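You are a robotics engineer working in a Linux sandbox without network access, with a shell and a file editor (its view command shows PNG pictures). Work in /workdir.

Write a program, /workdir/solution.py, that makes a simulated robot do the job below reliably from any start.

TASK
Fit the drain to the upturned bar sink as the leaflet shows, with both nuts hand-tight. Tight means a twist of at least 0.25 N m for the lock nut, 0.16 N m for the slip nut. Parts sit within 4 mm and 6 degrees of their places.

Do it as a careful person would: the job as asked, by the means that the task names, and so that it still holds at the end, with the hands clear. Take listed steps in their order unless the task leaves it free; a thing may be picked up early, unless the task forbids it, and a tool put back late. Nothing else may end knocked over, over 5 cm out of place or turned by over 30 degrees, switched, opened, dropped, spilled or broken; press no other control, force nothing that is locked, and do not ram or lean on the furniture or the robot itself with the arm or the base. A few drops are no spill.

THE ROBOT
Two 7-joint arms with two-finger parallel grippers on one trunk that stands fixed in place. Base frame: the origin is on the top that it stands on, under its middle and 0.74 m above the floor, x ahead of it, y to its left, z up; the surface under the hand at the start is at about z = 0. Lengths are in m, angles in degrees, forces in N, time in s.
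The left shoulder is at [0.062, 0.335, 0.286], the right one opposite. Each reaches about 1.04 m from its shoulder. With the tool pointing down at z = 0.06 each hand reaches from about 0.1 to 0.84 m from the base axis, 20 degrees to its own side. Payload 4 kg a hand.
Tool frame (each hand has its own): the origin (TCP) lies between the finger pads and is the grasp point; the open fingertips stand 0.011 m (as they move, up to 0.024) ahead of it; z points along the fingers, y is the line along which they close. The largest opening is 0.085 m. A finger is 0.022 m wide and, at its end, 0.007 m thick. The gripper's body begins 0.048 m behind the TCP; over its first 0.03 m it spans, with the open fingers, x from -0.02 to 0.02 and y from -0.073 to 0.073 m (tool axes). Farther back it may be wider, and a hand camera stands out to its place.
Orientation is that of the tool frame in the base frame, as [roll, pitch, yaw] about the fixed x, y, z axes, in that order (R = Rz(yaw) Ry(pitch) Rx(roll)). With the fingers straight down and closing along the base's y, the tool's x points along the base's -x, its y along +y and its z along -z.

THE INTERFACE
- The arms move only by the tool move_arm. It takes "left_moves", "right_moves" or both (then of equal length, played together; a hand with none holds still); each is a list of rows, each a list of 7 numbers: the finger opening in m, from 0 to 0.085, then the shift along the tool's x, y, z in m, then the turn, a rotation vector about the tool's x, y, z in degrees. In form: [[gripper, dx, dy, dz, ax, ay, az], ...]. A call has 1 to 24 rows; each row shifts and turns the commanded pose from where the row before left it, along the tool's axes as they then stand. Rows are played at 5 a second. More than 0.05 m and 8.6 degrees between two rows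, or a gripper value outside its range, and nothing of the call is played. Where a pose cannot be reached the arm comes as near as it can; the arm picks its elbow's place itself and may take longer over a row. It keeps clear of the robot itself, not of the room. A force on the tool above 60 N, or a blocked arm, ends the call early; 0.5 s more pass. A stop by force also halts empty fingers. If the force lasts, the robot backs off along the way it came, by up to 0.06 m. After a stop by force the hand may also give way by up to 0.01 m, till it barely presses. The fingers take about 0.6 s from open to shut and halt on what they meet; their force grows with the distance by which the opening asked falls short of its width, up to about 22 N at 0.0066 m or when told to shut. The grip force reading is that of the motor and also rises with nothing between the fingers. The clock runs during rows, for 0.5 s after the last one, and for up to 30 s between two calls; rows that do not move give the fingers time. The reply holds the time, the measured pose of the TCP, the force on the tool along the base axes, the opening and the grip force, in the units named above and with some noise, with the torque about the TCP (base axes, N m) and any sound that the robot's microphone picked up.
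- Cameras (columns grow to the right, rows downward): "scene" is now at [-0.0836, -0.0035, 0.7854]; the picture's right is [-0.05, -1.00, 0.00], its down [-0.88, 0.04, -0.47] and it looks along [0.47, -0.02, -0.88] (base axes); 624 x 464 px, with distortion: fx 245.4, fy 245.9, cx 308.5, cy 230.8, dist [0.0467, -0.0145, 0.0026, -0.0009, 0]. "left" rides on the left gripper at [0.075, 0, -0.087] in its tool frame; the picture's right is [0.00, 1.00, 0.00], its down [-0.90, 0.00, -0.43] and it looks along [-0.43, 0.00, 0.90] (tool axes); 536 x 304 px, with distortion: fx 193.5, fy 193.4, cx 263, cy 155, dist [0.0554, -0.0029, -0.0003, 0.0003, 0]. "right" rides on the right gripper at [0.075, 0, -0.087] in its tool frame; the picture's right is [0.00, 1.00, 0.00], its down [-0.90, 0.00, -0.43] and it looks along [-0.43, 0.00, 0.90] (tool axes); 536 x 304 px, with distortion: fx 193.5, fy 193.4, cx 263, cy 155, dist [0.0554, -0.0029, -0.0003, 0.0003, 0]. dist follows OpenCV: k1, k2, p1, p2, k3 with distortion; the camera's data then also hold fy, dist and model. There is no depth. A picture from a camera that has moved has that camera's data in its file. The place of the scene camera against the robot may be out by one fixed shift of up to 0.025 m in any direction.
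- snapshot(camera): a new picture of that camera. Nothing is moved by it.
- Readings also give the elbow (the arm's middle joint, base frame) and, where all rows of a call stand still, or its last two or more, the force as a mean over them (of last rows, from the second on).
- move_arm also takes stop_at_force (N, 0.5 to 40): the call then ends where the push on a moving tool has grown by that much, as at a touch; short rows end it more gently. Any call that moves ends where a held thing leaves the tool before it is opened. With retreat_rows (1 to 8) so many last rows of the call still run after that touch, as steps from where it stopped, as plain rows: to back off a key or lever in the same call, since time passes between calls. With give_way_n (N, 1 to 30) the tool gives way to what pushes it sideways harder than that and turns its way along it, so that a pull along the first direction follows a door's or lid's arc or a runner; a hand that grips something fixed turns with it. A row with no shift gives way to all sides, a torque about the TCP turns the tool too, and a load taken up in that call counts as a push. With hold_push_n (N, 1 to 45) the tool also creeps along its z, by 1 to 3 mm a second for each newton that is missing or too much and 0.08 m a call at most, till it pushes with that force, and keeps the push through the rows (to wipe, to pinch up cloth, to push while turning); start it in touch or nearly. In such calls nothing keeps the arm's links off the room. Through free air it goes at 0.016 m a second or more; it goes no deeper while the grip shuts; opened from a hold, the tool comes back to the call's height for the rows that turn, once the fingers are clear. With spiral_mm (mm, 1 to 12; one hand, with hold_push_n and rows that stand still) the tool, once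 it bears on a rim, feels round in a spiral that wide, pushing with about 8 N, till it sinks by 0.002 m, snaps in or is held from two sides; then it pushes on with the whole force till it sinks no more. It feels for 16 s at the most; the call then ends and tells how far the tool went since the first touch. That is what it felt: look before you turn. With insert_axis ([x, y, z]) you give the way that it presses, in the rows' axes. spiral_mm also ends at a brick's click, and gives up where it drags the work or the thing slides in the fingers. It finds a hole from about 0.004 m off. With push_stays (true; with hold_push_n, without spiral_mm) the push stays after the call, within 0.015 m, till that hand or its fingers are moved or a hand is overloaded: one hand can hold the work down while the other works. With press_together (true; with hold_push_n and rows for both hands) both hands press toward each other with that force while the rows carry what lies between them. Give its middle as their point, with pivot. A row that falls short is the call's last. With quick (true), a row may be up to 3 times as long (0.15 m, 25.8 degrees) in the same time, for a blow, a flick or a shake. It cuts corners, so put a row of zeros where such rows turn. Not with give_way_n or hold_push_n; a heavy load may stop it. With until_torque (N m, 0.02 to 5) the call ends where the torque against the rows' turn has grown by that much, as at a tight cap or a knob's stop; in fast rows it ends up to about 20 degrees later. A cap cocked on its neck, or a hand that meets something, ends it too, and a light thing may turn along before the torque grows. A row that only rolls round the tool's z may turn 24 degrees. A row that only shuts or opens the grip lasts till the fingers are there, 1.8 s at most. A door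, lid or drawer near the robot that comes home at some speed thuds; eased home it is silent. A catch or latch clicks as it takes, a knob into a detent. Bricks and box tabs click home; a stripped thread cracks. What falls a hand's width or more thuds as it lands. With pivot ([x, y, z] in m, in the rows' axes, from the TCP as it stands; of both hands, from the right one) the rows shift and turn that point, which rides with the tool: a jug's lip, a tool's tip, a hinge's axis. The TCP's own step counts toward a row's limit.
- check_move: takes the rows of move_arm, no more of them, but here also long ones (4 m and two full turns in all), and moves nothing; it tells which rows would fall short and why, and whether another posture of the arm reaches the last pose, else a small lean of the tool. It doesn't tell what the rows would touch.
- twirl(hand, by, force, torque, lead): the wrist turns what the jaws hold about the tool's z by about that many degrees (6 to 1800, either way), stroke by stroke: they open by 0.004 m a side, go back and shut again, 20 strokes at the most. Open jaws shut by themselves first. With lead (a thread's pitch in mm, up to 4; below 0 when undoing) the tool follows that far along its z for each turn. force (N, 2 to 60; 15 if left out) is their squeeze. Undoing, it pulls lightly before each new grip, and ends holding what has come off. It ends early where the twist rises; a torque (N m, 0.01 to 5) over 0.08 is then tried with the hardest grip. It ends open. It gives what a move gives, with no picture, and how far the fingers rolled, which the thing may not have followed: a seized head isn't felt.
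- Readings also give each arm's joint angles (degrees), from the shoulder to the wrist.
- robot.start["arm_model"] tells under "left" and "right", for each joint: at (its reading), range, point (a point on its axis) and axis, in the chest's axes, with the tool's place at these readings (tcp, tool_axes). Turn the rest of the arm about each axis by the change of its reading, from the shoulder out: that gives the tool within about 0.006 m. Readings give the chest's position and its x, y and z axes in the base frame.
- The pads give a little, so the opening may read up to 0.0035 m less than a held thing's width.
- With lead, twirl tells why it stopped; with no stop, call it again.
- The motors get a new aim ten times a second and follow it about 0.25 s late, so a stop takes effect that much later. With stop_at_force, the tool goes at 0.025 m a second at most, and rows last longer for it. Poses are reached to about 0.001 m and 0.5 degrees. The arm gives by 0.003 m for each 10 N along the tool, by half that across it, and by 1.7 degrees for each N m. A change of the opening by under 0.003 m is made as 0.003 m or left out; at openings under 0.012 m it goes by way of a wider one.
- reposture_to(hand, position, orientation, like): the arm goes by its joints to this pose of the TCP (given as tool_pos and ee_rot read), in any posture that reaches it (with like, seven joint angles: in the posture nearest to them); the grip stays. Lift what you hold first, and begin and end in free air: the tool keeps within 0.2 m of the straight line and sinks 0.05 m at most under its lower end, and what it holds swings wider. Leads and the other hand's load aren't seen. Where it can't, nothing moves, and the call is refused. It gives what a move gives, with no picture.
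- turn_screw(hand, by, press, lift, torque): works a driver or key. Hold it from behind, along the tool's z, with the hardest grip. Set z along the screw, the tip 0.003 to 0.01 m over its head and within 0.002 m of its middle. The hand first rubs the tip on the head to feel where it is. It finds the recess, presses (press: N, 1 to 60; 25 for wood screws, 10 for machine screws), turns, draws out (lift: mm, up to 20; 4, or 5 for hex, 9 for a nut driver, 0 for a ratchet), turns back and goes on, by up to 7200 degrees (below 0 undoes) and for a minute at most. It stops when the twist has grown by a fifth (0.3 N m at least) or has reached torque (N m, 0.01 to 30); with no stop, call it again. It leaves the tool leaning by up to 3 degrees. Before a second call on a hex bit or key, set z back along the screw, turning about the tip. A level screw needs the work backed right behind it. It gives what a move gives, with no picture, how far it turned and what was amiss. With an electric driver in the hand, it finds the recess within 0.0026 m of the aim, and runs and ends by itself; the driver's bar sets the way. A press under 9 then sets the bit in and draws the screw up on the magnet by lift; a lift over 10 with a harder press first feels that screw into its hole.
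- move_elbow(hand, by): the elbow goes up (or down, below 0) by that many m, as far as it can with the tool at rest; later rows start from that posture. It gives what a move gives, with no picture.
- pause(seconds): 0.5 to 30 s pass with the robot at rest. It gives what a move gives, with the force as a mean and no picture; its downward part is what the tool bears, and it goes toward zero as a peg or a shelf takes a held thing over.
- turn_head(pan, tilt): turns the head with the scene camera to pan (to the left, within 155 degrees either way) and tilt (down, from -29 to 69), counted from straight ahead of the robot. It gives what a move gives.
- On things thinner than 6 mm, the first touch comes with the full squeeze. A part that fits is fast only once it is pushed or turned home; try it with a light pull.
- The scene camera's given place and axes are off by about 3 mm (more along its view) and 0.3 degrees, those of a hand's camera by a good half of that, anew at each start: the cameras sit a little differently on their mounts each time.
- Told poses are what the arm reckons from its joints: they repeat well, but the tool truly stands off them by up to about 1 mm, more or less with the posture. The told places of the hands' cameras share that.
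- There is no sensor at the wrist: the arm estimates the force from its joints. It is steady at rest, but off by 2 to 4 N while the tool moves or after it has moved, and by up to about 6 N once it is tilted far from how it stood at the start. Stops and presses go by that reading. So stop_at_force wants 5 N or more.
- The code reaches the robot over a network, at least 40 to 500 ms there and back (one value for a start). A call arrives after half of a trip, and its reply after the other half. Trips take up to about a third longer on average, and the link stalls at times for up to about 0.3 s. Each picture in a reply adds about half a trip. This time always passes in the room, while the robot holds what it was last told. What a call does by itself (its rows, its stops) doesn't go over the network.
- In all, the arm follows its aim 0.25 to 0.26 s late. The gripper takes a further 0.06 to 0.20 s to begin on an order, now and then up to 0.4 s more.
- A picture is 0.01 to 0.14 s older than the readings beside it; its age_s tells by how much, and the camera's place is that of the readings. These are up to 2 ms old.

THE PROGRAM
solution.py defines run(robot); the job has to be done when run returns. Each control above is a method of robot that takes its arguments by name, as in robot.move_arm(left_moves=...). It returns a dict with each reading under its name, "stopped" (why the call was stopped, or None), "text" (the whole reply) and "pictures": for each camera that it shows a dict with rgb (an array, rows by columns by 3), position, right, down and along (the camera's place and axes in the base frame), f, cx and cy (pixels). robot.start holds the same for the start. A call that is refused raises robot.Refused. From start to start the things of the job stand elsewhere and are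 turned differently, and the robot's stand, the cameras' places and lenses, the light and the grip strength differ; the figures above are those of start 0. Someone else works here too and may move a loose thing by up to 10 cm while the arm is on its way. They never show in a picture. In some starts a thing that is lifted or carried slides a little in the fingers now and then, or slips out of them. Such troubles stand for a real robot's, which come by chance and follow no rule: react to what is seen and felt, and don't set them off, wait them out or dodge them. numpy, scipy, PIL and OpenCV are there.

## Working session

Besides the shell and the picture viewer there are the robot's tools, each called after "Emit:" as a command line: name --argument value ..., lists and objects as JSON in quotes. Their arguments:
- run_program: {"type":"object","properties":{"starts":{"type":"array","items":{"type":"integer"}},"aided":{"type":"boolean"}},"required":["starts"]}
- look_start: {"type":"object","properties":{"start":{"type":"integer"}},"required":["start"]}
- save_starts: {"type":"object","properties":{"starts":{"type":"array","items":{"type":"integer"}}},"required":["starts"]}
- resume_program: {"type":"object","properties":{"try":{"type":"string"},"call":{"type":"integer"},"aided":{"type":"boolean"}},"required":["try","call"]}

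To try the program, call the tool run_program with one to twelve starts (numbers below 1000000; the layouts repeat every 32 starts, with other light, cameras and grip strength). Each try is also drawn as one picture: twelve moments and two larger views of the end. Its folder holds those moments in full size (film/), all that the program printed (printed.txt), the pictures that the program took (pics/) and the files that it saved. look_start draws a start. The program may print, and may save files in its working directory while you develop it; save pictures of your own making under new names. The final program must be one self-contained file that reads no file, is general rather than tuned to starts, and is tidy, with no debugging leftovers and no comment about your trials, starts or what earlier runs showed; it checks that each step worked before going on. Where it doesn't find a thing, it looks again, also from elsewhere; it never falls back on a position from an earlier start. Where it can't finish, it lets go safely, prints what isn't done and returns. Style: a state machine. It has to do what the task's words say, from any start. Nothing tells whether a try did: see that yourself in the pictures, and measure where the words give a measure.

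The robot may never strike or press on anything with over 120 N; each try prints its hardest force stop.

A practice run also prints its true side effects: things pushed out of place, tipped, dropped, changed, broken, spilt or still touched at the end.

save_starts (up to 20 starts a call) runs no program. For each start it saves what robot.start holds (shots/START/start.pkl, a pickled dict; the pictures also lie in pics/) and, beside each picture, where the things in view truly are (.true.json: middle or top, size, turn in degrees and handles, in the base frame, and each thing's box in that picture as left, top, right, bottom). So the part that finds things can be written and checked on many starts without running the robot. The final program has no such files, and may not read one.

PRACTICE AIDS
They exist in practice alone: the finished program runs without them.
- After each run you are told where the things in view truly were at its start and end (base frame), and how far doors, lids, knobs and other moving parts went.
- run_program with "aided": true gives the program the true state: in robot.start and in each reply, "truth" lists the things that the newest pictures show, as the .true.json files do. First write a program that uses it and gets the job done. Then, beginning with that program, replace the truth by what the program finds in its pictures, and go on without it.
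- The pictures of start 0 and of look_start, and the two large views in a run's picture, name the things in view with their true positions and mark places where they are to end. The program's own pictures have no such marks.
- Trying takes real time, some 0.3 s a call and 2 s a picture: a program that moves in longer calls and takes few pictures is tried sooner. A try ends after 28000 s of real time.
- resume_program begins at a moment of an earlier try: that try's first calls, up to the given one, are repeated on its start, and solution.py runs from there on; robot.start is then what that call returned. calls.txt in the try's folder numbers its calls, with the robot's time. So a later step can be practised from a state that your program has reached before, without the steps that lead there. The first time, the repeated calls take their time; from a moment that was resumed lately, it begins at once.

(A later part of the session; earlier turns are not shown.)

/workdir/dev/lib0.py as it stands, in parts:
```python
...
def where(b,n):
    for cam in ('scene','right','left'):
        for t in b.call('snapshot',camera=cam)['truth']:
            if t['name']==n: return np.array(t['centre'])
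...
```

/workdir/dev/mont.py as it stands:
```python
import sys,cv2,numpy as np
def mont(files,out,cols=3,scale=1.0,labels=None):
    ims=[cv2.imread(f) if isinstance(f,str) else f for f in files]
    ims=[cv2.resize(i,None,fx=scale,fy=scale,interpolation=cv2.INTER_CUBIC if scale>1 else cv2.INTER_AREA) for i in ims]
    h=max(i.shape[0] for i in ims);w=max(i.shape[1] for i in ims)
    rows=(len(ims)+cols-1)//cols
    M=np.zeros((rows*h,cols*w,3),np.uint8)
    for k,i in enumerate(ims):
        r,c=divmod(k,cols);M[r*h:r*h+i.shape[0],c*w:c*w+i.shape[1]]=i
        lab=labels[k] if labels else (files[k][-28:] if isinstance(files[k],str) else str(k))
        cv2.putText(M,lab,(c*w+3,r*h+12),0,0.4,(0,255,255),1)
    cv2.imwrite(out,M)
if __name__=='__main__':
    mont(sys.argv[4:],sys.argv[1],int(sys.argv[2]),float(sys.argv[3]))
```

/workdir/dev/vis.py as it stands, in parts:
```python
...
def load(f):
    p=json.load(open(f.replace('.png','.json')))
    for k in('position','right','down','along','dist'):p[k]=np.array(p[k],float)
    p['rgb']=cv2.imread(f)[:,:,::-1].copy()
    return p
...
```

View /workdir/dev/m.png

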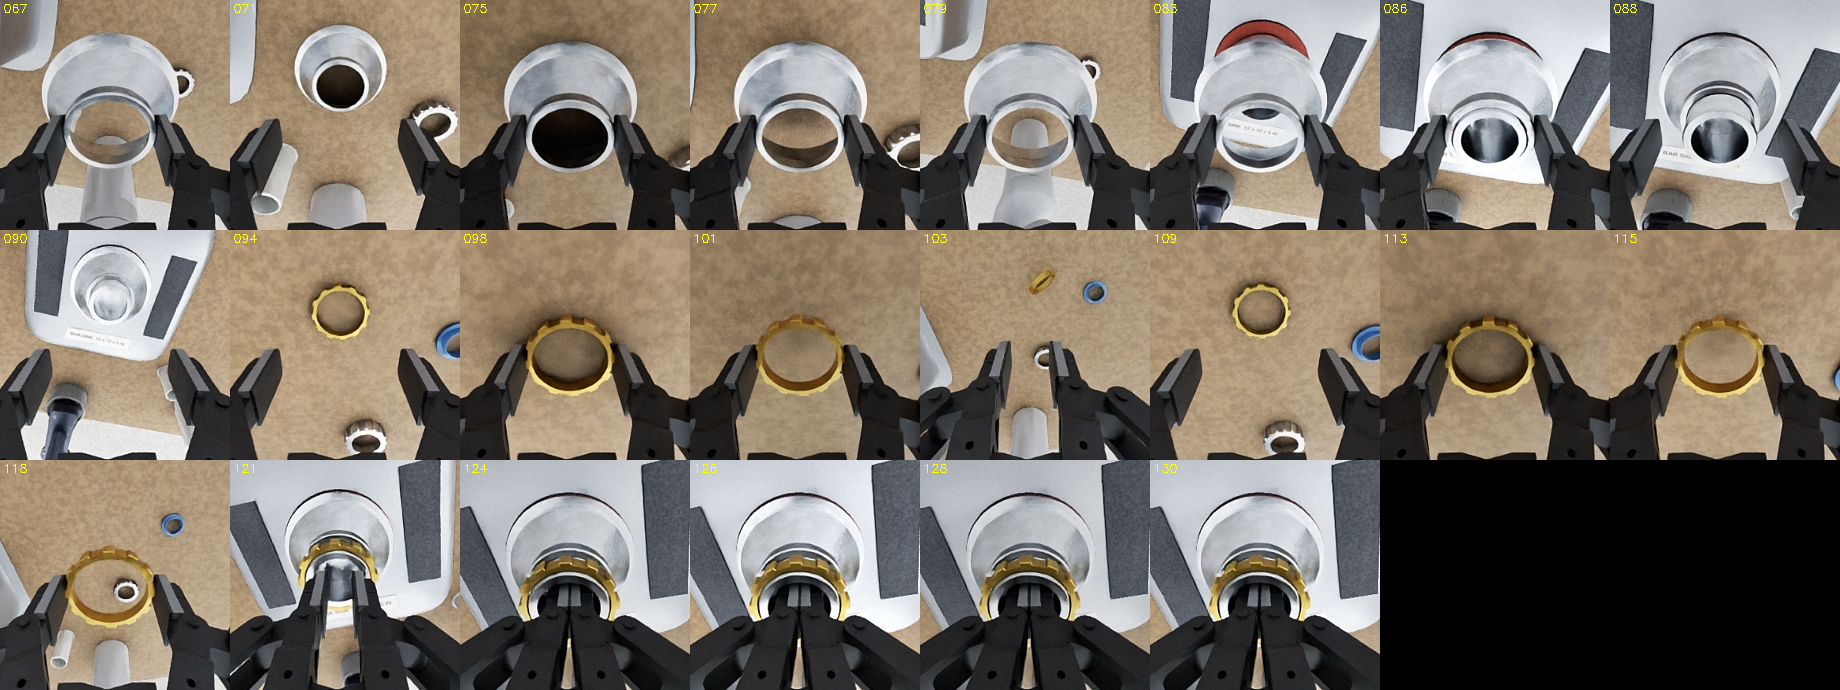

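```bash
mkdir -p /workdir/src; cd /workdir; cat > src/a_geom.py <<'E'
"""Fit the strainer drain to the upturned bar sink, in the leaflet's order.

Every part of the drain is a turned shape, so it is found by matching the outline of its
profile to the pictures. The sink is found by the two dark pads beside its outlet.
Lengths are in m and angles in degrees, in the base frame unless stated otherwise.
"""
import itertools
from dataclasses import dataclass

import cv2
import numpy as np
from scipy import ndimage
from scipy.spatial import ConvexHull
from scipy.spatial.transform import Rotation

UP = np.array([0.0, 0.0, 1.0])
HANDS = ("left", "right")


# ---------------------------------------------------------------------------- geometry

def length(v):
    return np.linalg.norm(v, axis=-1)


def unit(v):
    return v / (length(v)[..., None] + 1e-12)


def heading(angle):
    return np.array([np.cos(np.radians(angle)), np.sin(np.radians(angle)), 0.0])


def bearing(v):
    return np.degrees(np.arctan2(v[1], v[0]))


def wrap(angle):
    return (angle + 180) % 360 - 180


def angle_between(a, b):
    return np.degrees(np.arccos(np.clip(unit(a) @ unit(b), -1, 1)))


def turn(vector):
    """The rotation matrix of a rotation vector in degrees."""
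    return cv2.Rodrigues(np.radians(np.asarray(vector, float)))[0]


def frame_along(axis):
    """Axes whose z is the given direction."""
    side = unit(np.cross(axis, [0.0, 1.0, 0.0] if abs(axis[1]) < 0.9 else [1.0, 0.0, 0.0]))
    return np.column_stack([side, np.cross(axis, side), axis])


def attitude(yaw, lean=0.0):
    """Tool axes: fingers down, camera toward yaw, then leaned about the closing line.

    A positive lean swings the fingers toward yaw and so raises the camera."""
    ahead = heading(yaw)
    return np.column_stack([ahead, np.cross(-UP, ahead), -UP]) @ turn([0, lean, 0])


def circle(radius, z, count=8):
    return np.array([radius * heading(a) + z * UP for a in np.arange(count) * 360 / count])


@dataclass
class Pose:
    p: np.ndarray
    R: np.ndarray

    def outward(self, points):
        """From this pose's axes to those that it is given in."""
        return np.asarray(points) @ self.R.T + self.p

    def inward(self, points):
        return (np.asarray(points) - self.p) @ self.R

    def moved(self, shift):
        return Pose(self.p + shift, self.R)

    def carrying(self, other):
        return Pose(self.outward(other.p), self.R @ other.R)

    def seen_from(self, other):
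        return Pose(other.inward(self.p), other.R.T @ self.R)

    def toward(self, other, share):
        swing = Rotation.from_matrix(self.R.T @ other.R).as_rotvec(degrees=True)
        return Pose(self.p + share * (other.p - self.p), self.R @ turn(share * swing))

    def apart(self, other):
        """Distance and angle to another pose."""
        cosine = (np.trace(self.R.T @ other.R) - 1) / 2
        return length(other.p - self.p), np.degrees(np.arccos(np.clip(cosine, -1, 1)))

    @property
    def axis(self):
        return self.R[:, 2]

    @property
    def yaw(self):
        return bearing(self.R[:, 1]) + 90

    @property
    def lean(self):
        return np.degrees(np.arctan2(self.axis @ heading(self.yaw), -self.axis[2]))


E
cat > src/b_things.py <<'E'
# ---------------------------------------------------------------------------- the things

SINK_TOP = 0.127
SINK_HALF = (0.132, 0.114)                  # half width of the bowl at the table and on top
PAD_SPAN, PAD_HALF = (0.065, 0.099), 0.0595  # a pad's distances from the outlet; half length
REST_TOP = 0.018
OUTLET_TOP = 0.193
PITCH = 0.0022

# Weights of red, green and blue that make a material stand out, and the level it passes.
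TINTS = {"black": ((-0.33, -0.33, -0.33), -0.75), "dark": ((-0.33, -0.33, -0.33), -9.0),
         "red": ((1.0, -1.5, 0.0), 0.05), "brass": ((0.0, 1.0, -1.45), 0.02),
         "blue": ((-1.2, 0.0, 1.0), 0.05), "bright": ((0.0, 0.0, 1.0), 0.0)}


@dataclass(eq=False)
class Part:
    """A turned part. Its origin is the middle of its foot, the right way up."""
    name: str
    tint: str
    profile: tuple      # corners (radius, height, tone of the face to the next corner)
    seat: float         # height of its foot where it is put on
    width: float = 0.0  # what the jaws close on
    grip: float = 0.0   # height of the fingertips over its foot

    def __post_init__(self):
        self.profile = np.array(self.profile, float)
        self.radius, self.height = self.profile[:, :2].max(axis=0)


def band(inner, outer, height):
    return (inner, 0, 1), (outer, 0, 1), (outer, height, 1), (inner, height, 1)


OUTLET = Part("outlet", "bright", ((0, 0, 1), (0.0425, 0, 1), (0.0425, 0.010, 1),
                                   (0.023, 0.037, 1), (0.023, 0.066, 1), (0, 0.066, 1)), SINK_TOP)
GASKET = Part("rubber gasket", "black", band(0.043, 0.054, 0.003), 0.127, 0.011)
RING = Part("friction ring", "red", band(0.043, 0.054, 0.002), 0.130, 0.011)
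SHELL = Part("lock shell", "bright",
             ((0.049, 0, 1), (0.0535, 0, 1), (0.0535, 0.006, 1), (0.0285, 0.034, 0.6),
              (0.0285, 0.042, 1), (0.0238, 0.042, 0), (0.0238, 0.034, 0)), 0.132, 0.057, 0.033)
LOCK_NUT = Part("lock nut", "brass", band(0.0232, 0.0275, 0.009), 0.183, 0.057, 0.0015)
WASHER = Part("tailpiece washer", "blue",
              ((0.0145, 0, 1), (0.017, 0, 1), (0.017, 0.002, 1), (0.022, 0.002, 1),
               (0.022, 0.004, 1), (0.017, 0.004, 1), (0.017, 0.012, 1), (0.0145, 0.012, 1)),
              0.191, 0.034, 0.005)
TAILPIECE = Part("tailpiece", "bright",
                 ((0.0172, 0, 1), (0.022, 0, 0.6), (0.022, 0.002, 0.6), (0.019, 0.002, 0.6),
                  (0.019, 0.076, 1), (0.0172, 0.076, 0.2)), 0.195, 0.038, 0.045)
SLIP_NUT = Part("slip nut", "bright",
                ((0.0232, 0, 1), (0.0275, 0, 0), (0.0275, 0.015, 1), (0.0197, 0.015, 0),
                 (0.0197, 0.012, 0.5), (0.0232, 0.012, 0)), 0.192, 0.057, 0.003)
PARTS = (GASKET, RING, SHELL, LOCK_NUT, WASHER, TAILPIECE, SLIP_NUT)
RINGS = (GASKET, RING)
TIGHT_SEAT = {LOCK_NUT: 0.174, SLIP_NUT: 0.185}


def cast(part, origin, rays):
    """How far along each ray the part is met (in its own frame), and that face's tone."""
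    r0, z0, tone = part.profile.T[:, :, None]
    r1, z1, _ = np.roll(part.profile, -1, axis=0).T[:, :, None]
    flat = z0 == z1
    with np.errstate(all="ignore"):
        t = (z0 - origin[2]) / rays[:, 2]
        r = np.hypot(origin[0] + t * rays[:, 0], origin[1] + t * rays[:, 1])
        depth = np.where(flat & ((r - r0) * (r - r1) <= 0) & (t > 0), t, np.inf)
        slope = (r1 - r0) / (z1 - z0)
        level = r0 + slope * (origin[2] - z0)
        a = rays[:, 0] ** 2 + rays[:, 1] ** 2 - (slope * rays[:, 2]) ** 2
        b = rays[:, :2] @ origin[:2] - slope * rays[:, 2] * level
        root = np.sqrt(b * b - a * (origin[:2] @ origin[:2] - level ** 2))
        for t in ((-b - root) / a, (-b + root) / a):
            z = origin[2] + t * rays[:, 2]
            met = ~flat & ((z - z0) * (z - z1) <= 0) & (t > 0) & (t < depth)
            depth = np.where(met, t, depth)
    nearest = depth.min(axis=0)
    return nearest, np.where(np.isfinite(nearest), tone[depth.argmin(axis=0), 0], 0.0)


@dataclass
class Outline:
    """Points on visible edges, in the thing's own frame."""
    points: np.ndarray
    tangents: np.ndarray
    falls: np.ndarray   # the way across the edge in which the tint gets weaker
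    free: np.ndarray    # true where the edge borders on whatever lies behind the thing

    def only(self, keep):
        return Outline(self.points[keep], self.tangents[keep], self.falls[keep], self.free[keep])


def part_outline(part, pose, eye, others=(), spacing=0.003):
    """The edges of a part that show from eye; others are (part, pose) that may hide it."""
    origin = pose.inward(eye)
    points, tangents = [], []
    for (r0, z0, _), (r1, z1, _) in zip(part.profile, np.roll(part.profile, -1, axis=0)):
        angles = np.arange(0, 2 * np.pi, spacing / r0)
        spokes = np.column_stack([np.cos(angles), np.sin(angles), 0 * angles])
        points.append(r0 * spokes + z0 * UP)
        tangents.append(np.cross(UP, spokes))
        if abs(z1 - z0) < spacing:
            continue
        cosine = (r0 + (r1 - r0) / (z1 - z0) * (origin[2] - z0)) / (length(origin[:2]) + 1e-9)
        for side in (-1, 1) if abs(cosine) < 1 else ():
            spoke = heading(bearing(origin) + side * np.degrees(np.arccos(cosine)))
            start, run = r0 * spoke + z0 * UP, (r1 - r0) * spoke + (z1 - z0) * UP
            shares = np.arange(spacing / 2, length(run), spacing)[:, None] / length(run)
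            points.append(start + shares * run)
            tangents.append(np.tile(unit(run), (len(shares), 1)))
    points, tangents = np.vstack(points), np.vstack(tangents)
    rays = points - origin
    across = unit(np.cross(rays, tangents))
    (depth_a, tone_a), (depth_b, tone_b) = (cast(part, origin, rays + s * across)
                                            for s in (-1e-4, 1e-4))
    keep = np.abs(np.minimum(depth_a, depth_b) - 1) * length(rays) < 0.004
    keep &= np.abs(tone_a - tone_b) > 0.3
    for other, at in others:
        keep &= cast(other, at.inward(eye), rays @ pose.R.T @ at.R)[0] > 0.995
    falls = across * np.sign(tone_a - tone_b)[:, None]
    return Outline(points, tangents, falls, np.isinf(np.maximum(depth_a, depth_b))).only(keep)


def pad_outline(sink, eye, others=(), spacing=0.004):
    """The edges of the sink's two pads; the sink's x runs from the outlet to a pad."""
    rows = []
    for side in (-1, 1):
        for x, fall in zip(PAD_SPAN, (-1, 1)):
            rows += [(side * x, y, 0, 0, 1, 0, side * fall, 0, 0)
                     for y in np.arange(0.004 - PAD_HALF, PAD_HALF - 0.003, 1.5 * spacing)]
        for end in (-1, 1):
            rows += [(side * x, end * PAD_HALF, 0, 1, 0, 0, 0, end, 0)
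                     for x in np.arange(PAD_SPAN[0] + 0.003, PAD_SPAN[1] - 0.002, spacing / 2)]
    points, tangents, falls = np.hsplit(np.array(rows, float), 3)
    keep = np.ones(len(points), bool)
    for other, at in others:
        keep &= cast(other, at.inward(eye), (sink.outward(points) - eye) @ at.R)[0] > 1
    return Outline(points, tangents, falls, np.zeros(len(points), bool)).only(keep)


# ---------------------------------------------------------------------------- the gripper

WIDEST = 0.085
PAD_WIDTH = 0.022
PALM = -0.048
CAMERA = np.array([0.075, 0.0, -0.087])
CAMERA_VIEW = unit(np.array([-0.43, 0.0, 0.90]))


def fingertip(opening):
    """How far the fingertips stand ahead of the TCP."""
    return np.interp(opening, [0, 0.02, 0.034, 0.044, 0.058, 0.07, 0.085],
                     [0.024, 0.0243, 0.0232, 0.0222, 0.0195, 0.0165, 0.011])


def gripper_blocks(opening):
    """Corners of the convex blocks of the fingers, knuckles and palm, in the tool frame."""
    tip, inner = fingertip(opening), opening / 2
    knuckle = 0.056 + 0.2 * opening
    slices = (((0.011, inner, inner + 0.007, tip), (0.012, inner, inner + 0.015, tip - 0.02),
               (0.013, inner, inner + 0.018, tip - 0.04)),
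              ((0.02, inner, inner + 0.024, tip - 0.04), (0.02, 0.01, knuckle, tip - 0.066),
               (0.02, 0.01, knuckle, -0.078)),
              ((0.02, 0, 0.04, PALM), (0.036, 0, 0.04, -0.08)))
    return [np.array([(sx * x, side * y, z) for x, y0, y1, z in block
                      for sx in (-1, 1) for y in (y0, y1)])
            for block in slices for side in (-1, 1)]


E
cat > src/c_vision.py <<'E'
# ---------------------------------------------------------------------------- pictures

TABLE_COLOUR = np.array([1.25, 1.0, 0.74], np.float32)     # where grey has equal channels


class Picture:
    """A colour-balanced picture and its camera. mount corrects the camera's told place."""

    def __init__(self, data, mount, hand=None, opening=None):
        self.told = Pose(np.array(data["position"], float),
                         np.column_stack([data[k] for k in ("right", "down", "along")]))
        self.focal = np.array([data["f"], data.get("fy", data["f"])])
        self.middle = np.array([data["cx"], data["cy"]])
        self.lens = np.array(data.get("dist", np.zeros(5)), float)
        self.hand = hand
        self.remount(mount)
        self.size = np.array(data["rgb"].shape[1::-1])
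        self.visible = np.zeros(data["rgb"].shape[:2], np.uint8)
        self.visible[3:-3, 3:-3] = 1
        if hand is not None:
            for block in gripper_blocks(opening):
                corners = self.pixels(hand.outward(block), clip=False).round().astype(np.int32)
                cv2.fillConvexPoly(self.visible, cv2.convexHull(corners), 0)
            self.visible = cv2.erode(self.visible, np.ones((5, 5), np.uint8))
        self.balance(data["rgb"].astype(np.float32) + 1)
        self.slopes = {}

    def remount(self, mount):
        self.camera = self.told.carrying(Pose(mount[:3], turn(mount[3:])))

    def balance(self, rgb):
        """Scale the colours by the table's, and note where the bare table shows."""
        soft = cv2.blur(rgb, (3, 3))
        red, blue = np.log(soft[..., 0] / soft[..., 1]), np.log(soft[..., 2] / soft[..., 1])
        brown = (red > 0.1) & (red < 0.45) & (blue < -0.15) & (blue > -0.55) & (soft[..., 1] > 45)
        table = np.median(soft[brown], axis=0) if brown.mean() > 0.02 else 115 * TABLE_COLOUR
        self.colour = rgb * (TABLE_COLOUR / table)
        self.table = ((np.abs(red - np.log(table[0] / table[1])) < 0.075)
                      & (np.abs(blue - np.log(table[2] / table[1])) < 0.12)
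                      & (np.abs(np.log(soft[..., 1] / table[1])) < 0.45))

    def pixels(self, points, clip=True):
        local = self.camera.inward(points)
        depth = np.maximum(local[..., 2], 1e-3)
        x, y = local[..., 0] / depth, local[..., 1] / depth
        r2 = np.minimum(x * x + y * y, 3.0)
        k1, k2, p1, p2, k3 = self.lens
        scale = 1 + r2 * (k1 + r2 * (k2 + r2 * k3)) + 2 * (p1 * y + p2 * x) * (r2 < 3)
        uv = np.stack([x * scale + p2 * r2, y * scale + p1 * r2], -1) * self.focal + self.middle
        return np.clip(uv, 0, self.size - 1) if clip else uv

    def at(self, image, uv):
        index = (uv + 0.5).astype(np.intp)
        return image[index[..., 1], index[..., 0]]

    def sees(self, points):
        return self.at(self.visible, self.pixels(points)) > 0

    def ground(self, z, step):
        """Points on the level z, one for each step x step pixels."""
        uv = np.mgrid[2:self.size[0] - 2:step, 2:self.size[1] - 2:step].reshape(2, -1).T
        uv = uv[self.at(self.visible, uv) > 0]
        matrix = np.array([[self.focal[0], 0, self.middle[0]], [0, self.focal[1], self.middle[1]],
                           [0, 0, 1]])
        flat = cv2.undistortPoints(uv[:, None].astype(float), matrix, self.lens)[:, 0]
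        rays = np.column_stack([flat, np.ones(len(flat))]) @ self.camera.R.T
        rays = rays[unit(rays)[:, 2] < -0.3]
        return self.camera.p + rays * ((z - self.camera.p[2]) / rays[:, 2:])

    def tinted(self, tint):
        return self.colour @ np.array(TINTS[tint][0], np.float32)

    def slope(self, tint):
        """Per pixel, the way in which the tint falls off: a vector of length 0 to 1."""
        if tint not in self.slopes:
            field = cv2.GaussianBlur(np.maximum(self.tinted(tint), TINTS[tint][1]), (0, 0), 0.8)
            fall = -np.dstack(np.gradient(field)[::-1])
            weak = 0.05 if tint in ("bright", "dark") else 0.02
            self.slopes[tint] = fall / np.hypot(length(fall), weak)[..., None]
            self.slopes[tint] *= self.visible[..., None]
        return self.slopes[tint]

    def trace(self, outline, pose):
        """An outline's pixels, and its normals toward the weaker tint."""
        uv, along, across = (self.pixels(pose.outward(outline.points + 1e-4 * step), clip=False)
                             for step in (0, outline.tangents, outline.falls))
        normals = unit(along - uv) @ np.array([[0.0, 1.0], [-1.0, 0.0]])
        return uv, normals * np.sign(np.sum(normals * (across - uv), axis=1))[:, None]

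    def match(self, outline, pose, tint, shifts=np.zeros((1, 3)), either=False):
        """How well the outline lies on edges, from 0 to 1, for each shift of the pose.

        With either, a border against the background may be darker or brighter."""
        if len(outline.points) < 8:
            return np.zeros(len(shifts))
        uv = self.pixels(pose.outward(outline.points) + shifts[:, None])
        agree = np.einsum("spk,pk->sp", self.at(self.slope(tint), uv), self.trace(outline, pose)[1])
        agree = np.where(outline.free & either, np.abs(agree), agree)
        return agree.sum(axis=1) / np.maximum(self.at(self.visible, uv).sum(axis=1),
                                              0.5 * len(outline.points))

    def edges(self, outline, pose, tint, reach, either=False):
        """The edges within reach pixels of an outline: model points, pixels and normals."""
        outline = outline.only(self.sees(pose.outward(outline.points)))
        uv, normals = self.trace(outline, pose)
        steps = np.arange(-reach - 1, reach + 1.1, 0.5)
        line = uv[:, None] + steps[:, None] * normals[:, None]
        field = cv2.GaussianBlur(self.tinted(tint), (0, 0), 0.6)
        values = ndimage.map_coordinates(field, [line[..., 1], line[..., 0]], order=1)
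        fall, steps = values[:, :-2] - values[:, 2:], steps[1:-1]
        fall = np.where((outline.free & either)[:, None], np.abs(fall), fall)
        peaks = (fall[:, 1:-1] >= fall[:, :-2]) & (fall[:, 1:-1] > fall[:, 2:]) & (fall[:, 1:-1] > 0.025)
        merit = peaks * np.sqrt(np.abs(fall[:, 1:-1])) / (1 + (steps[1:-1] / reach) ** 2)
        best, found = merit.argmax(axis=1) + 1, peaks.any(axis=1)
        before, top, after = (fall[np.arange(len(uv)), best + k] for k in (-1, 0, 1))
        offset = steps[best] + 0.25 * (before - after) / np.minimum(before - 2 * top + after, -1e-9)
        return outline.points[found], (uv + offset[:, None] * normals)[found], normals[found]


def solve(misses, x, spread):
    """Robust least squares on misses in pixels, with a prior of that spread about zero."""
    for _ in range(4):
        miss = misses(x)
        slopes = np.column_stack([(misses(x + step) - miss) * 100 for step in np.diag(spread / 100)])
        weighted = slopes.T / (1 + (miss / 0.6) ** 2)
        x = x - spread * np.linalg.solve(weighted @ slopes + 2 * np.eye(len(x)),
                                         weighted @ miss + 2 * x / spread)
    return x


def edge_misses(picture, pose, edges):
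    points, uv, normals = edges
    return np.sum((picture.pixels(pose.outward(points), clip=False) - uv) * normals, axis=1)


def nudged(pose, x, axes=np.eye(3), pivot=np.zeros(3)):
    """The pose shifted by x[:3] and turned by x[3:] along axes, about a point of its own."""
    R = turn(axes @ x[3:]) @ pose.R
    return Pose(pose.outward(pivot) + axes @ x[:3] - R @ pivot, R)


def fit(pictures, outline_for, tint, guess, spread, axes=np.eye(3), pivot=np.zeros(3),
        either=False):
    """Draw a pose onto the edges in the pictures. Gives the pose and its match."""
    x, spread, pose = np.zeros(6), np.array(spread, float), guess
    for reach in (3, 2, 1.5):
        found = [(p, p.edges(outline_for(pose, p.camera.p), pose, tint, reach, either))
                 for p in pictures]
        x = solve(lambda x: np.concatenate([edge_misses(p, nudged(guess, x, axes, pivot), e)
                                            for p, e in found]), x, spread)
        pose = nudged(guess, x, axes, pivot)
    return pose, np.mean([p.match(outline_for(pose, p.camera.p), pose, tint, either=either)
                          for p in pictures])


def fit_part(pictures, part, guess, spread, others=(), axes=np.eye(3), either=False):
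    return fit(pictures, lambda pose, eye: part_outline(part, pose, eye, others, 0.002),
               part.tint, guess, spread, axes, part.height / 2 * UP, either)


def fit_sink(picture, guess, others=()):
    return fit([picture], lambda pose, eye: pad_outline(pose, eye, others), "dark", guess,
               (0.03, 0.03, 1e-6, 1e-3, 1e-3, 10))


def search_sink(picture):
    """Where in a picture the sink's top is most likely to be."""
    cell, half = 0.004, 28
    x, y = np.mgrid[-0.2:1.0:cell, -0.8:0.8:cell]
    level = np.dstack([x, y, np.full_like(x, SINK_TOP)])
    uv = picture.pixels(level).astype(np.float32)
    flat = cv2.remap(np.minimum(picture.tinted("bright"), 1.6), uv[..., 0], uv[..., 1],
                     cv2.INTER_LINEAR)
    flat[~picture.sees(level)] = 1.0
    offsets = np.dstack(np.mgrid[-half:half + 1, -half:half + 1]) * cell
    best = (-np.inf, None)
    for yaw in range(0, 180, 5):
        out, along = np.abs(offsets @ heading(yaw)[:2]), np.abs(offsets @ heading(yaw + 90)[:2])
        pads = (out > PAD_SPAN[0]) & (out < PAD_SPAN[1]) & (along < PAD_HALF)
        steel = ~pads & (np.maximum(out, along) < 0.108) & (length(offsets) > 0.06)
        dark, bright, square = (cv2.filter2D(image, -1, (mask / mask.sum()).astype(np.float32))
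                                for image, mask in ((flat, pads), (flat, steel), (flat ** 2, steel)))
        merit = bright - dark - np.sqrt(np.maximum(square - bright ** 2, 0))
        peak = np.unravel_index(merit.argmax(), merit.shape)
        if merit[peak] > best[0]:
            best = (merit[peak], Pose(level[peak], turn(yaw * UP)))
    return best[1]


def lying(part, middle, axis):
    """The pose of a part with this axis that rests on the level of middle, below that point."""
    R = frame_along(axis)
    rise = np.max(-(part.profile[:, 1] - part.height / 2) * axis[2]
                  + part.profile[:, 0] * length(axis[:2]))
    return Pose(middle + rise * UP - part.height / 2 * axis, R)


def search_part(picture, part, axis, spots, others=(), either=False, count=3):
    """The best few of the spots for a part that rests there with this axis."""
    if not len(spots):
        return []
    tiles = (picture.pixels(spots) // 64) @ [1, 100]
    merit = np.zeros(len(spots))
    for tile in np.unique(tiles):
        here = np.flatnonzero(tiles == tile)
        middle = spots[here].mean(axis=0)
        pose = lying(part, middle, axis)
        outline = part_outline(part, pose, picture.camera.p, others, part.radius / 4.5)
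        merit[here] = picture.match(outline, pose, part.tint, spots[here] - middle, either)
    poses = []
    while len(poses) < count and merit.max() > 0.3:
        best = spots[merit.argmax()]
        poses.append(lying(part, best, axis))
        merit[length(spots - best) < 0.015] = 0
    return poses


E
cat > dev/ds.py <<'E'
import sys,glob,json,re,os,time,cv2,numpy as np
sys.path.insert(0,'/workdir/dev')
from mont import mont
src=''.join(open(f).read() for f in sorted(glob.glob('/workdir/src/[a-z]_*.py')))
exec(compile(src,'sol','exec'))
A0=np.column_stack([[0,1,0],[-0.9026,0,-0.4307],[-0.4307,0,0.9026]])
NAMES={p.name:p for p in PARTS}; NAMES['flanged tailpiece']=TAILPIECE
def pic(f,opening=0.085,mount=np.zeros(6)):
    d=json.load(open(f.replace('.png','.json'))); d['rgb']=cv2.imread(f)[:,:,::-1].copy()
    hand=None
    if 'scene' not in f:
        R=np.column_stack([d[k] for k in('right','down','along')])@A0.T
        hand=Pose(np.array(d['position'])-R@CAMERA,R)
    p=Picture(d,mount,hand,opening); p.bgr=d['rgb'][:,:,::-1].copy(); p.f=f
    return p
def truth(k):
    T={}
    for c in('scene','left','right'):
        for t in json.load(open('/workdir/shots/%d/pics/000_%s.true.json'%(k%32,c)))['things']: T[t['name']]=t
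    return T
def draw(p,items,s=4,half=60,centre=None,mask=True):
    im=cv2.resize(p.bgr,None,fx=s,fy=s,interpolation=cv2.INTER_CUBIC)
    if mask:
        for c in cv2.findContours(cv2.resize(p.visible,None,fx=s,fy=s,interpolation=0),cv2.RETR_LIST,cv2.CHAIN_APPROX_NONE)[0]: cv2.polylines(im,[c],True,(255,255,0),1)
    U=[]
    for o,pose in items:
        uv,n=p.trace(o,pose);U.append(uv)
        for a,b in zip((uv+.5)*s-.5,n):
            cv2.circle(im,tuple(int(v*16) for v in a),14,(0,255,0),-1,cv2.LINE_AA,4)
    if centre is None:
        U=np.vstack(U);centre=(U.min(0)+U.max(0))/2
    if half is None: return im
    return cv2.getRectSubPix(im,(int(2*half*s),int(2*half*s)),tuple(float(v) for v in np.array(centre)*s))
E
cat > dev/t.py <<'E'
from ds import *
E_=[]
for k in range(32):
    p=pic('shots/%d/pics/000_scene.png'%k);t0=time.time()
    g=search_sink(p);s,q=fit_sink(p,g);T=truth(k)
    e=(s.p-T['bar sink']['centre'])[:2]*1000
    out='%2d sink q%.2f e%s %.1fs |'%(k,q,np.round(e),time.time()-t0)
    for part in PARTS:
        t=[v for n,v in T.items() if NAMES.get(n) is part]
        t0=time.time()
        z=REST_TOP if part in RINGS else 0
        S=p.ground(z,2);S=S[(length(S[:,:2])<0.95)&(S[:,0]>-0.25)]
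        R=[fit_part([p],part,g,(.02,.02,.002,.3,.3,1e-3)) for g in search_part(p,part,UP,S)]
        R.sort(key=lambda r:-r[1])
        d=[length((r[0].p-t[0]['centre'])[:2]) if t else 9 for r in R]
        good=[r[1] for r,x in zip(R,d) if x<0.04];bad=[r[1] for r,x in zip(R,d) if x>=0.04]
        out+=' %s %3s/%3s'%(part.name.split()[-1][:3],'%d'%(100*good[0]) if good else '-' if t else '?','%d'%(100*bad[0]) if bad else '-')
    print(out,'%.1fs'%(time.time()-t0))
E
cd /workdir; PYTHONPATH=dev python3 dev/t.py
```

```text
Traceback (most recent call last):
  File "/workdir/dev/t.py", line 1, in <module>
    from ds import *
  File "/workdir/dev/ds.py", line 1, in <module>
    import sys,glob,json,re,os,time,cv2,numpy as np
ModuleNotFoundError: No module named 'cv2'
```

```bash
cd /workdir; time python3 dev/t.py
```

```text
 0 sink q0.95 e[-1. -5.] 0.8s | gas  98/ 29 rin  97/  - she  62/ 33 nut  81/  - was  78/ 35 tai  57/ 39 nut  94/ 41 0.3s
 1 sink q0.96 e[-4. -3.] 0.8s | gas  98/ 36 rin  96/  - she  54/ 32 nut  85/  - was   ?/  - tai   -/ 41 nut  91/ 29 0.3s
 2 sink q0.97 e[10. -8.] 0.8s | gas  98/ 34 rin  98/  - she  73/  - nut  89/  - was  83/ 29 tai  62/ 41 nut  98/ 48 0.3s
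 3 sink q0.97 e[8. 8.] 0.8s | gas  96/  - rin  98/  - she  49/  - nut  82/  - was   -/  - tai  56/ 32 nut   -/ 41 0.3s
 4 sink q0.95 e[-2.  4.] 0.8s | gas  98/ 29 rin  96/  - she  57/ 30 nut   ?/  - was  65/  - tai  51/ 43 nut  98/ 46 0.3s
 5 sink q0.97 e[20. -1.] 0.7s | gas  98/ 27 rin  97/  - she  46/  - nut  88/  - was  58/  - tai  56/ 38 nut   -/ 47 0.2s
 6 sink q0.94 e[ 21. -12.] 0.8s | gas  98/  - rin  97/  - she  59/  - nut  55/  - was  64/ 47 tai  58/ 40 nut  98/ 44 0.3s
 7 sink q0.90 e[-4.  6.] 0.8s | gas  96/ 37 rin  69/  - she  75/  - nut  54/  - was  40/  - tai  55/ 36 nut  98/ 42 0.3s
 8 sink q0.95 e[ 9. -9.] 0.8s | gas  98/  - rin  97/  - she  59/ 30 nut  66/  - was   -/  - tai   -/ 36 nut  68/ 37 0.3s
 9 sink q0.91 e[-4.  5.] 0.8s | gas  97/ 37 rin  93/  - she  70/ 29 nut  45/  - was  94/ 11 tai  63/ 40 nut  99/ 43 0.3s
10 sink q0.97 e[20. -5.] 0.7s | gas  98/ 31 rin  97/  - she  58/ 36 nut  87/  - was  82/ 34 tai  56/ 38 nut  94/ 48 0.3s
11 sink q0.97 e[  2. -11.] 0.8s | gas  98/ 18 rin  98/  - she  83/ 32 nut  86/  - was  93/ 24 tai  61/ 37 nut  98/ 45 0.3s
12 sink q0.97 e[ -0. -10.] 0.8s | gas  95/ 26 rin  97/  - she  66/ 32 nut  85/  - was  70/ 36 tai  56/ 42 nut  97/ 48 0.3s
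13 sink q0.95 e[19.  6.] 0.8s | gas  98/ 33 rin  95/  - she  63/ 32 nut  87/  - was  62/  - tai  58/ 37 nut  98/ 47 0.3s
14 sink q0.96 e[ 2. -6.] 0.8s | gas  98/ 31 rin  97/  - she  75/ 34 nut  83/  - was  73/ 26 tai  59/ 45 nut  89/ 46 0.3s
15 sink q0.97 e[ -7. -10.] 0.7s | gas  98/ 30 rin  97/  - she  42/  - nut  87/  - was  75/  - tai  66/ 36 nut  98/ 52 0.3s
16 sink q0.90 e[ -0. -12.] 0.7s | gas  98/ 27 rin  97/  - she  75/ 33 nut  84/  - was   -/  - tai  50/ 38 nut  94/ 33 0.3s
17 sink q0.96 e[12. 17.] 0.8s | gas  98/ 30 rin  98/  - she  53/ 36 nut  79/ 24 was  86/ 33 tai  58/ 44 nut   ?/ 45 0.3s
18 sink q0.97 e[17.  2.] 0.7s | gas  98/ 27 rin  97/  - she  64/ 30 nut  88/  - was  77/ 35 tai  65/ 41 nut  98/ 42 0.3s
19 sink q0.97 e[ 5. 11.] 0.7s | gas  98/ 26 rin  97/  - she  69/ 31 nut  68/  - was  51/ 32 tai  53/ 42 nut  98/ 44 0.3s
20 sink q0.96 e[13. -9.] 0.7s | gas  98/ 36 rin  94/  - she  73/ 32 nut  51/  - was  92/  - tai  61/ 43 nut  98/ 37 0.3s
21 sink q0.96 e[19. -1.] 0.8s | gas  98/ 28 rin  97/  - she  78/  - nut  78/  - was  80/ 26 tai  50/ 41 nut  97/ 44 0.3s
22 sink q0.95 e[ 11. -10.] 0.8s | gas  98/  - rin  97/  - she  64/ 32 nut  83/  - was  80/ 23 tai   -/ 36 nut  98/ 41 0.3s
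23 sink q0.97 e[ 9. 15.] 0.7s | gas  98/ 35 rin  98/  - she  76/ 32 nut  84/ 27 was  94/ 37 tai  64/ 37 nut  98/ 41 0.3s
24 sink q0.89 e[ 16. -10.] 0.8s | gas  96/ 38 rin  94/  - she  69/  - nut  84/  - was  88/  - tai  47/ 23 nut  98/ 40 0.3s
25 sink q0.96 e[22.  7.] 0.7s | gas  98/ 31 rin  97/  - she  75/ 23 nut  86/  - was  92/  - tai  56/ 45 nut  97/ 47 0.3s
26 sink q0.97 e[4. 9.] 0.7s | gas  97/ 28 rin  97/  - she  71/ 33 nut  85/  - was  66/  - tai  60/ 39 nut  97/ 31 0.3s
27 sink q0.89 e[ 15. -16.] 0.8s | gas  97/ 17 rin  96/  - she  69/ 31 nut  43/  - was  90/ 36 tai  57/ 33 nut  94/ 48 0.3s
28 sink q0.95 e[10. 17.] 0.7s | gas  98/ 37 rin  96/  - she  67/ 33 nut  86/  - was  58/  - tai  55/ 37 nut  96/ 49 0.3s
29 sink q0.96 e[ 11. -15.] 0.8s | gas  98/ 28 rin  98/  - she  80/ 32 nut  73/  - was  92/ 40 tai  59/ 41 nut  98/ 50 0.3s
30 sink q0.96 e[-1. -6.] 0.8s | gas  97/  - rin  96/  - she  79/  - nut  90/  - was  86/  - tai  58/ 37 nut  97/ 42 0.3s
31 sink q0.86 e[17. 11.] 0.7s | gas  95/ 35 rin  96/  - she  72/  - nut  86/  - was  87/  - tai  53/ 42 nut  98/ 40 0.3s
real	1m36.333s
user	1m55.788s
sys	0m0.460s
```

```bash
cd /workdir; cat > dev/t.py <<'E'
from ds import *
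T=truth(13)
L=[('010_start13/pics/071',SHELL,.075,0),('010_start13/pics/075',SHELL,.057,0),('010_start13/pics/094',LOCK_NUT,.075,0),('010_start13/pics/098',LOCK_NUT,.057,0),
('013_start13/pics/149',WASHER,.06,0),('013_start13/pics/152',WASHER,.034,0),('014_start13/pics/173',TAILPIECE,.06,0),('014_start13/pics/176',TAILPIECE,.038,0),('015_start13/pics/196',SLIP_NUT,.075,0),('015_start13/pics/199',SLIP_NUT,.057,0)]
ims=[];lab=[]
for f,part,o,z in L:
    p=pic('runs/%s_right.png'%f,o)
    S=p.ground(z,2);S=S[length((S-p.hand.p)[:,:2])<0.08]
    R=[fit_part([p],part,g,(.02,.02,.003,.3,.3,1e-3)) for g in search_part(p,part,UP,S)]
    pose,q=max(R,key=lambda r:r[1]);print(f,part.name,pose.p.round(4),round(q,2))
    ol=part_outline(part,pose,p.camera.p,(),0.002)
    h=38 if o!=part.width else 76
    ims.append(draw(p,[(ol,pose)],s=int(228/h),half=h));lab.append(f[-3:])
mont(ims[0::2]+ims[1::2],'dev/m.png',5,0.85,lab[0::2]+lab[1::2])
E
python3 dev/t.py
```

```text
010_start13/pics/071 lock shell [ 0.2932 -0.2752 -0.0031] 0.9
010_start13/pics/075 lock shell [ 0.2928 -0.2747 -0.0007] 0.96
010_start13/pics/094 lock nut [ 0.4507 -0.4114  0.0033] 0.91
010_start13/pics/098 lock nut [ 0.4511 -0.4121  0.0018] 0.87
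013_start13/pics/149 tailpiece washer [ 0.3936 -0.5295  0.0026] 0.93
013_start13/pics/152 tailpiece washer [ 3.924e-01 -5.285e-01  3.000e-04] 0.64
014_start13/pics/173 tailpiece [ 0.1427 -0.2234 -0.002 ] 0.87
014_start13/pics/176 tailpiece [ 0.143  -0.2241 -0.0013] 0.74
015_start13/pics/196 slip nut [ 0.2576 -0.4077 -0.0034] 0.93
015_start13/pics/199 slip nut [ 0.2578 -0.4079 -0.0015] 0.9
```

View /workdir/dev/m.png

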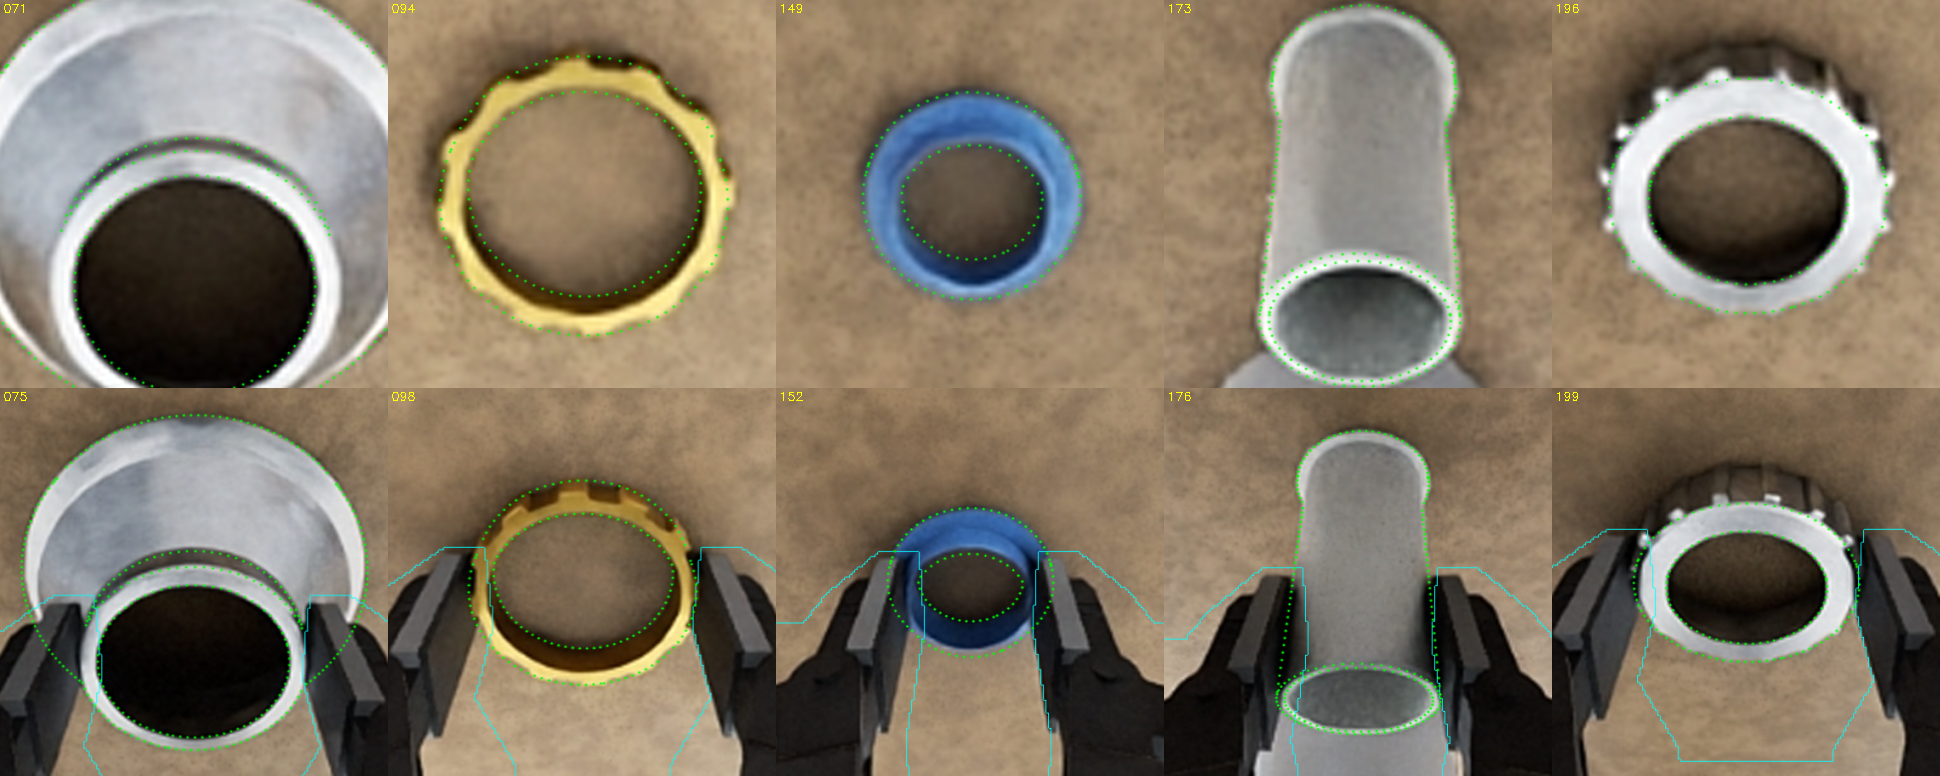

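```bash
cd /workdir; python3 - <<'E'
import re
s=open('src/c_vision.py').read()
s=s.replace('''        self.hand = hand
''','''        self.hand, self.opening = hand, opening
''')
s=s.replace('''        self.visible = np.zeros(data["rgb"].shape[:2], np.uint8)
        self.visible[3:-3, 3:-3] = 1
        if hand is not None:
            for block in gripper_blocks(opening):
                corners = self.pixels(hand.outward(block), clip=False).round().astype(np.int32)
                cv2.fillConvexPoly(self.visible, cv2.convexHull(corners), 0)
            self.visible = cv2.erode(self.visible, np.ones((5, 5), np.uint8))
''','''        self.cover = np.zeros(data["rgb"].shape[:2], np.uint8)      # 1 gripper, 2 border
        if hand is not None:
            for block in gripper_blocks(opening):
                corners = self.pixels(hand.outward(block), clip=False).round().astype(np.int32)
                cv2.fillConvexPoly(self.cover, cv2.convexHull(corners), 1)
            self.cover = cv2.dilate(self.cover, np.ones((5, 5), np.uint8))
        self.cover = np.pad(self.cover[3:-3, 3:-3], 3, constant_values=2)
''')
s=s.replace('''    def sees(self, points):
        return self.at(self.visible, self.pixels(points)) > 0
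''','''    def sees(self, points, uv=None):
        """Which points are in the picture and not behind the gripper."""
        cover = self.at(self.cover, self.pixels(points) if uv is None else uv)
        if self.hand is None:
            return cover == 0
        between_jaws = np.abs((points - self.hand.p) @ self.hand.R[:, 1]) < self.opening / 2
        return cover <= between_jaws
''')
s=s.replace("uv = uv[self.at(self.visible, uv) > 0]","uv = uv[self.at(self.cover, uv) == 0]")
s=s.replace('''            self.slopes[tint] *= self.visible[..., None]
''','')
s=s.replace('weak = 0.05 if tint in ("bright", "dark") else 0.02','weak = 0.05 if tint in ("bright", "dark", "light") else 0.02')
a=s.index('        uv = self.pixels(pose.outward(outline.points) + shifts');b=s.index('    def edges(')
s=s[:a]+'''        points = pose.outward(outline.points) + shifts[:, None]
        uv, normals = self.pixels(points), self.trace(outline, pose)[1]
        agree = np.zeros(uv.shape[:2])
        for name, own in ((tint, outline.free), ("light", ~outline.free)):
            agree[:, own] = np.sum(self.at(self.slope(name), uv[:, own]) * normals[own], axis=-1)
        agree = np.where(outline.free & either, np.abs(agree), agree)
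        seen = self.sees(points, uv)
        return np.sum(agree * seen, axis=1) / np.maximum(seen.sum(axis=1), 0.5 * len(normals))

'''+s[b:]
s=s.replace('''        field = cv2.GaussianBlur(self.tinted(tint), (0, 0), 0.6)
        values = ndimage.map_coordinates(field, [line[..., 1], line[..., 0]], order=1)
''','''        values = np.where(outline.free[:, None], *(
            ndimage.map_coordinates(cv2.GaussianBlur(self.tinted(name), (0, 0), 0.6),
                                    [line[..., 1], line[..., 0]], order=1)
            for name in (tint, "light")))
''')
open('src/c_vision.py','w').write(s)
s=open('src/b_things.py').read()
s=s.replace('''"blue": ((-1.2, 0.0, 1.0), 0.05), "bright": ((0.0, 0.0, 1.0), 0.0)}''','''"blue": ((-1.2, 0.0, 1.0), 0.05), "bright": ((0.0, 0.0, 1.0), 0.0),
         "light": ((0.25, 0.4, 0.35), 0.0)}''')
s=s.replace('np.zeros(len(points), bool)).only(keep)','np.ones(len(points), bool)).only(keep)')
s=s.replace('''def band(inner, outer, height):
    return (inner, 0, 1), (outer, 0, 1), (outer, height, 1), (inner, height, 1)''','''def band(inner, outer, height, wall=1.0):
    return (inner, 0, 1), (outer, 0, wall), (outer, height, 1), (inner, height, wall)''')
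s=s.replace('band(0.0232, 0.0275, 0.009)','band(0.0232, 0.0262, 0.009, 0.5)')
s=s.replace('''((0.0145, 0, 1), (0.017, 0, 1), (0.017, 0.002, 1), (0.022, 0.002, 1),
               (0.022, 0.004, 1), (0.017, 0.004, 1), (0.017, 0.012, 1), (0.0145, 0.012, 1)),''','''((0.0145, 0, 1), (0.017, 0, 0.6), (0.017, 0.002, 1), (0.022, 0.002, 0.8),
               (0.022, 0.004, 1), (0.017, 0.004, 0.6), (0.017, 0.012, 1), (0.0145, 0.012, 0.6)),''')
s=s.replace('(0.0275, 0, 0), (0.0275, 0.015, 1)','(0.0265, 0, 0), (0.0265, 0.015, 1)')
open('src/b_things.py','w').write(s)
s=open('dev/ds.py').read().replace('p.visible','(p.cover==0).astype(np.uint8)')
open('dev/ds.py','w').write(s)
E
cat > dev/t.py <<'E'
from ds import *
from scipy.optimize import least_squares
# pad size + mount from the sink pictures of one start
for cam,fs in (('right',sorted(glob.glob('runs/0[01][890]_start13/pics/*_right.png'))),('left',sorted(glob.glob('runs/00[89]_start13/pics/*_left.png')))):
    S=Pose(np.array([.36,-.03,SINK_TOP]),turn(90*UP));V=[]
    for f in fs:
        if int(f.split('/')[-1][:3])>122: continue
        p=pic(f)
        s,q=fit_sink(p,S)
        if q>0.8: V.append((p,p.edges(pad_outline(s,p.camera.p),s,'dark',2)));print(f[-13:],np.round((s.p-S.p)*1000,1),round(q,2),np.round(p.camera.p,2),round(p.hand.yaw))
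    def res(x):
        out=[]
        for p,(P,uv,n) in V:
            p.remount(x[:6]*[1e-3,1e-3,1e-3,1,1,1]);P=P.copy()
            ax=np.abs(P[:,0]);sg=np.sign(P[:,0])
            P[:,0]+=sg*1e-3*np.where(ax<PAD_SPAN[0]+1e-6,x[9],np.where(ax>PAD_SPAN[1]-1e-6,x[10],0))
            P[:,1]+=np.sign(P[:,1])*1e-3*x[11]*(np.abs(P[:,1])>PAD_HALF-1e-6)
            out.append(edge_misses(p,nudged(S,np.array([x[6]*1e-3,x[7]*1e-3,x[12]*1e-3,0,0,x[8]])),(P,uv,n)))
        return np.concatenate(out+[x[:3]/2*.5,x[3:6]/.15*.5,[x[12]*.3]])
    r=least_squares(res,np.zeros(13),loss='soft_l1',f_scale=.3);print(cam,len(V),r.x.round(2),np.median(np.abs(r.fun)).round(3))
E
python3 dev/t.py
```

```text
000_right.png [-1.8 -1.9  0. ] 0.91 [ 0.26 -0.31  0.46] 180
058_right.png [0.4 3.4 0. ] 0.98 [ 0.44 -0.01  0.36] 14
064_right.png [0.7 2.8 0. ] 0.84 [ 0.44 -0.01  0.27] 14
088_right.png [ 0.4  2.9 -0. ] 0.95 [ 0.44 -0.01  0.29] 14
090_right.png [ 0.3  3.6 -0. ] 0.98 [ 0.43 -0.01  0.39] 14
121_right.png [1.6 2.7 0. ] 0.98 [ 0.43 -0.05  0.31] -13
right 6 [ 1.68  0.65 -0.61 -0.11  0.11  0.11 -0.1   0.76 -0.16 -0.45  0.11  0.62
  0.93] 0.203
/000_left.png [0.2 0.7 0. ] 0.99 [ 0.38 -0.    0.45] 180
/014_left.png [-1.9 -0.2  0. ] 0.85 [ 0.31 -0.1   0.36] 265
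/021_left.png [-1.6  0.   0. ] 0.93 [ 0.3  -0.1   0.39] 265
/034_left.png [-1.6 -0.2  0. ] 0.86 [ 0.31 -0.1   0.36] 265
/041_left.png [-1.4 -0.6  0. ] 0.93 [ 0.3  -0.1   0.39] 265
left 5 [-1.    1.12 -1.31  0.09  0.12  0.04 -0.73  0.26  0.13  0.36  0.67  1.06
 -0.45] 0.162
```

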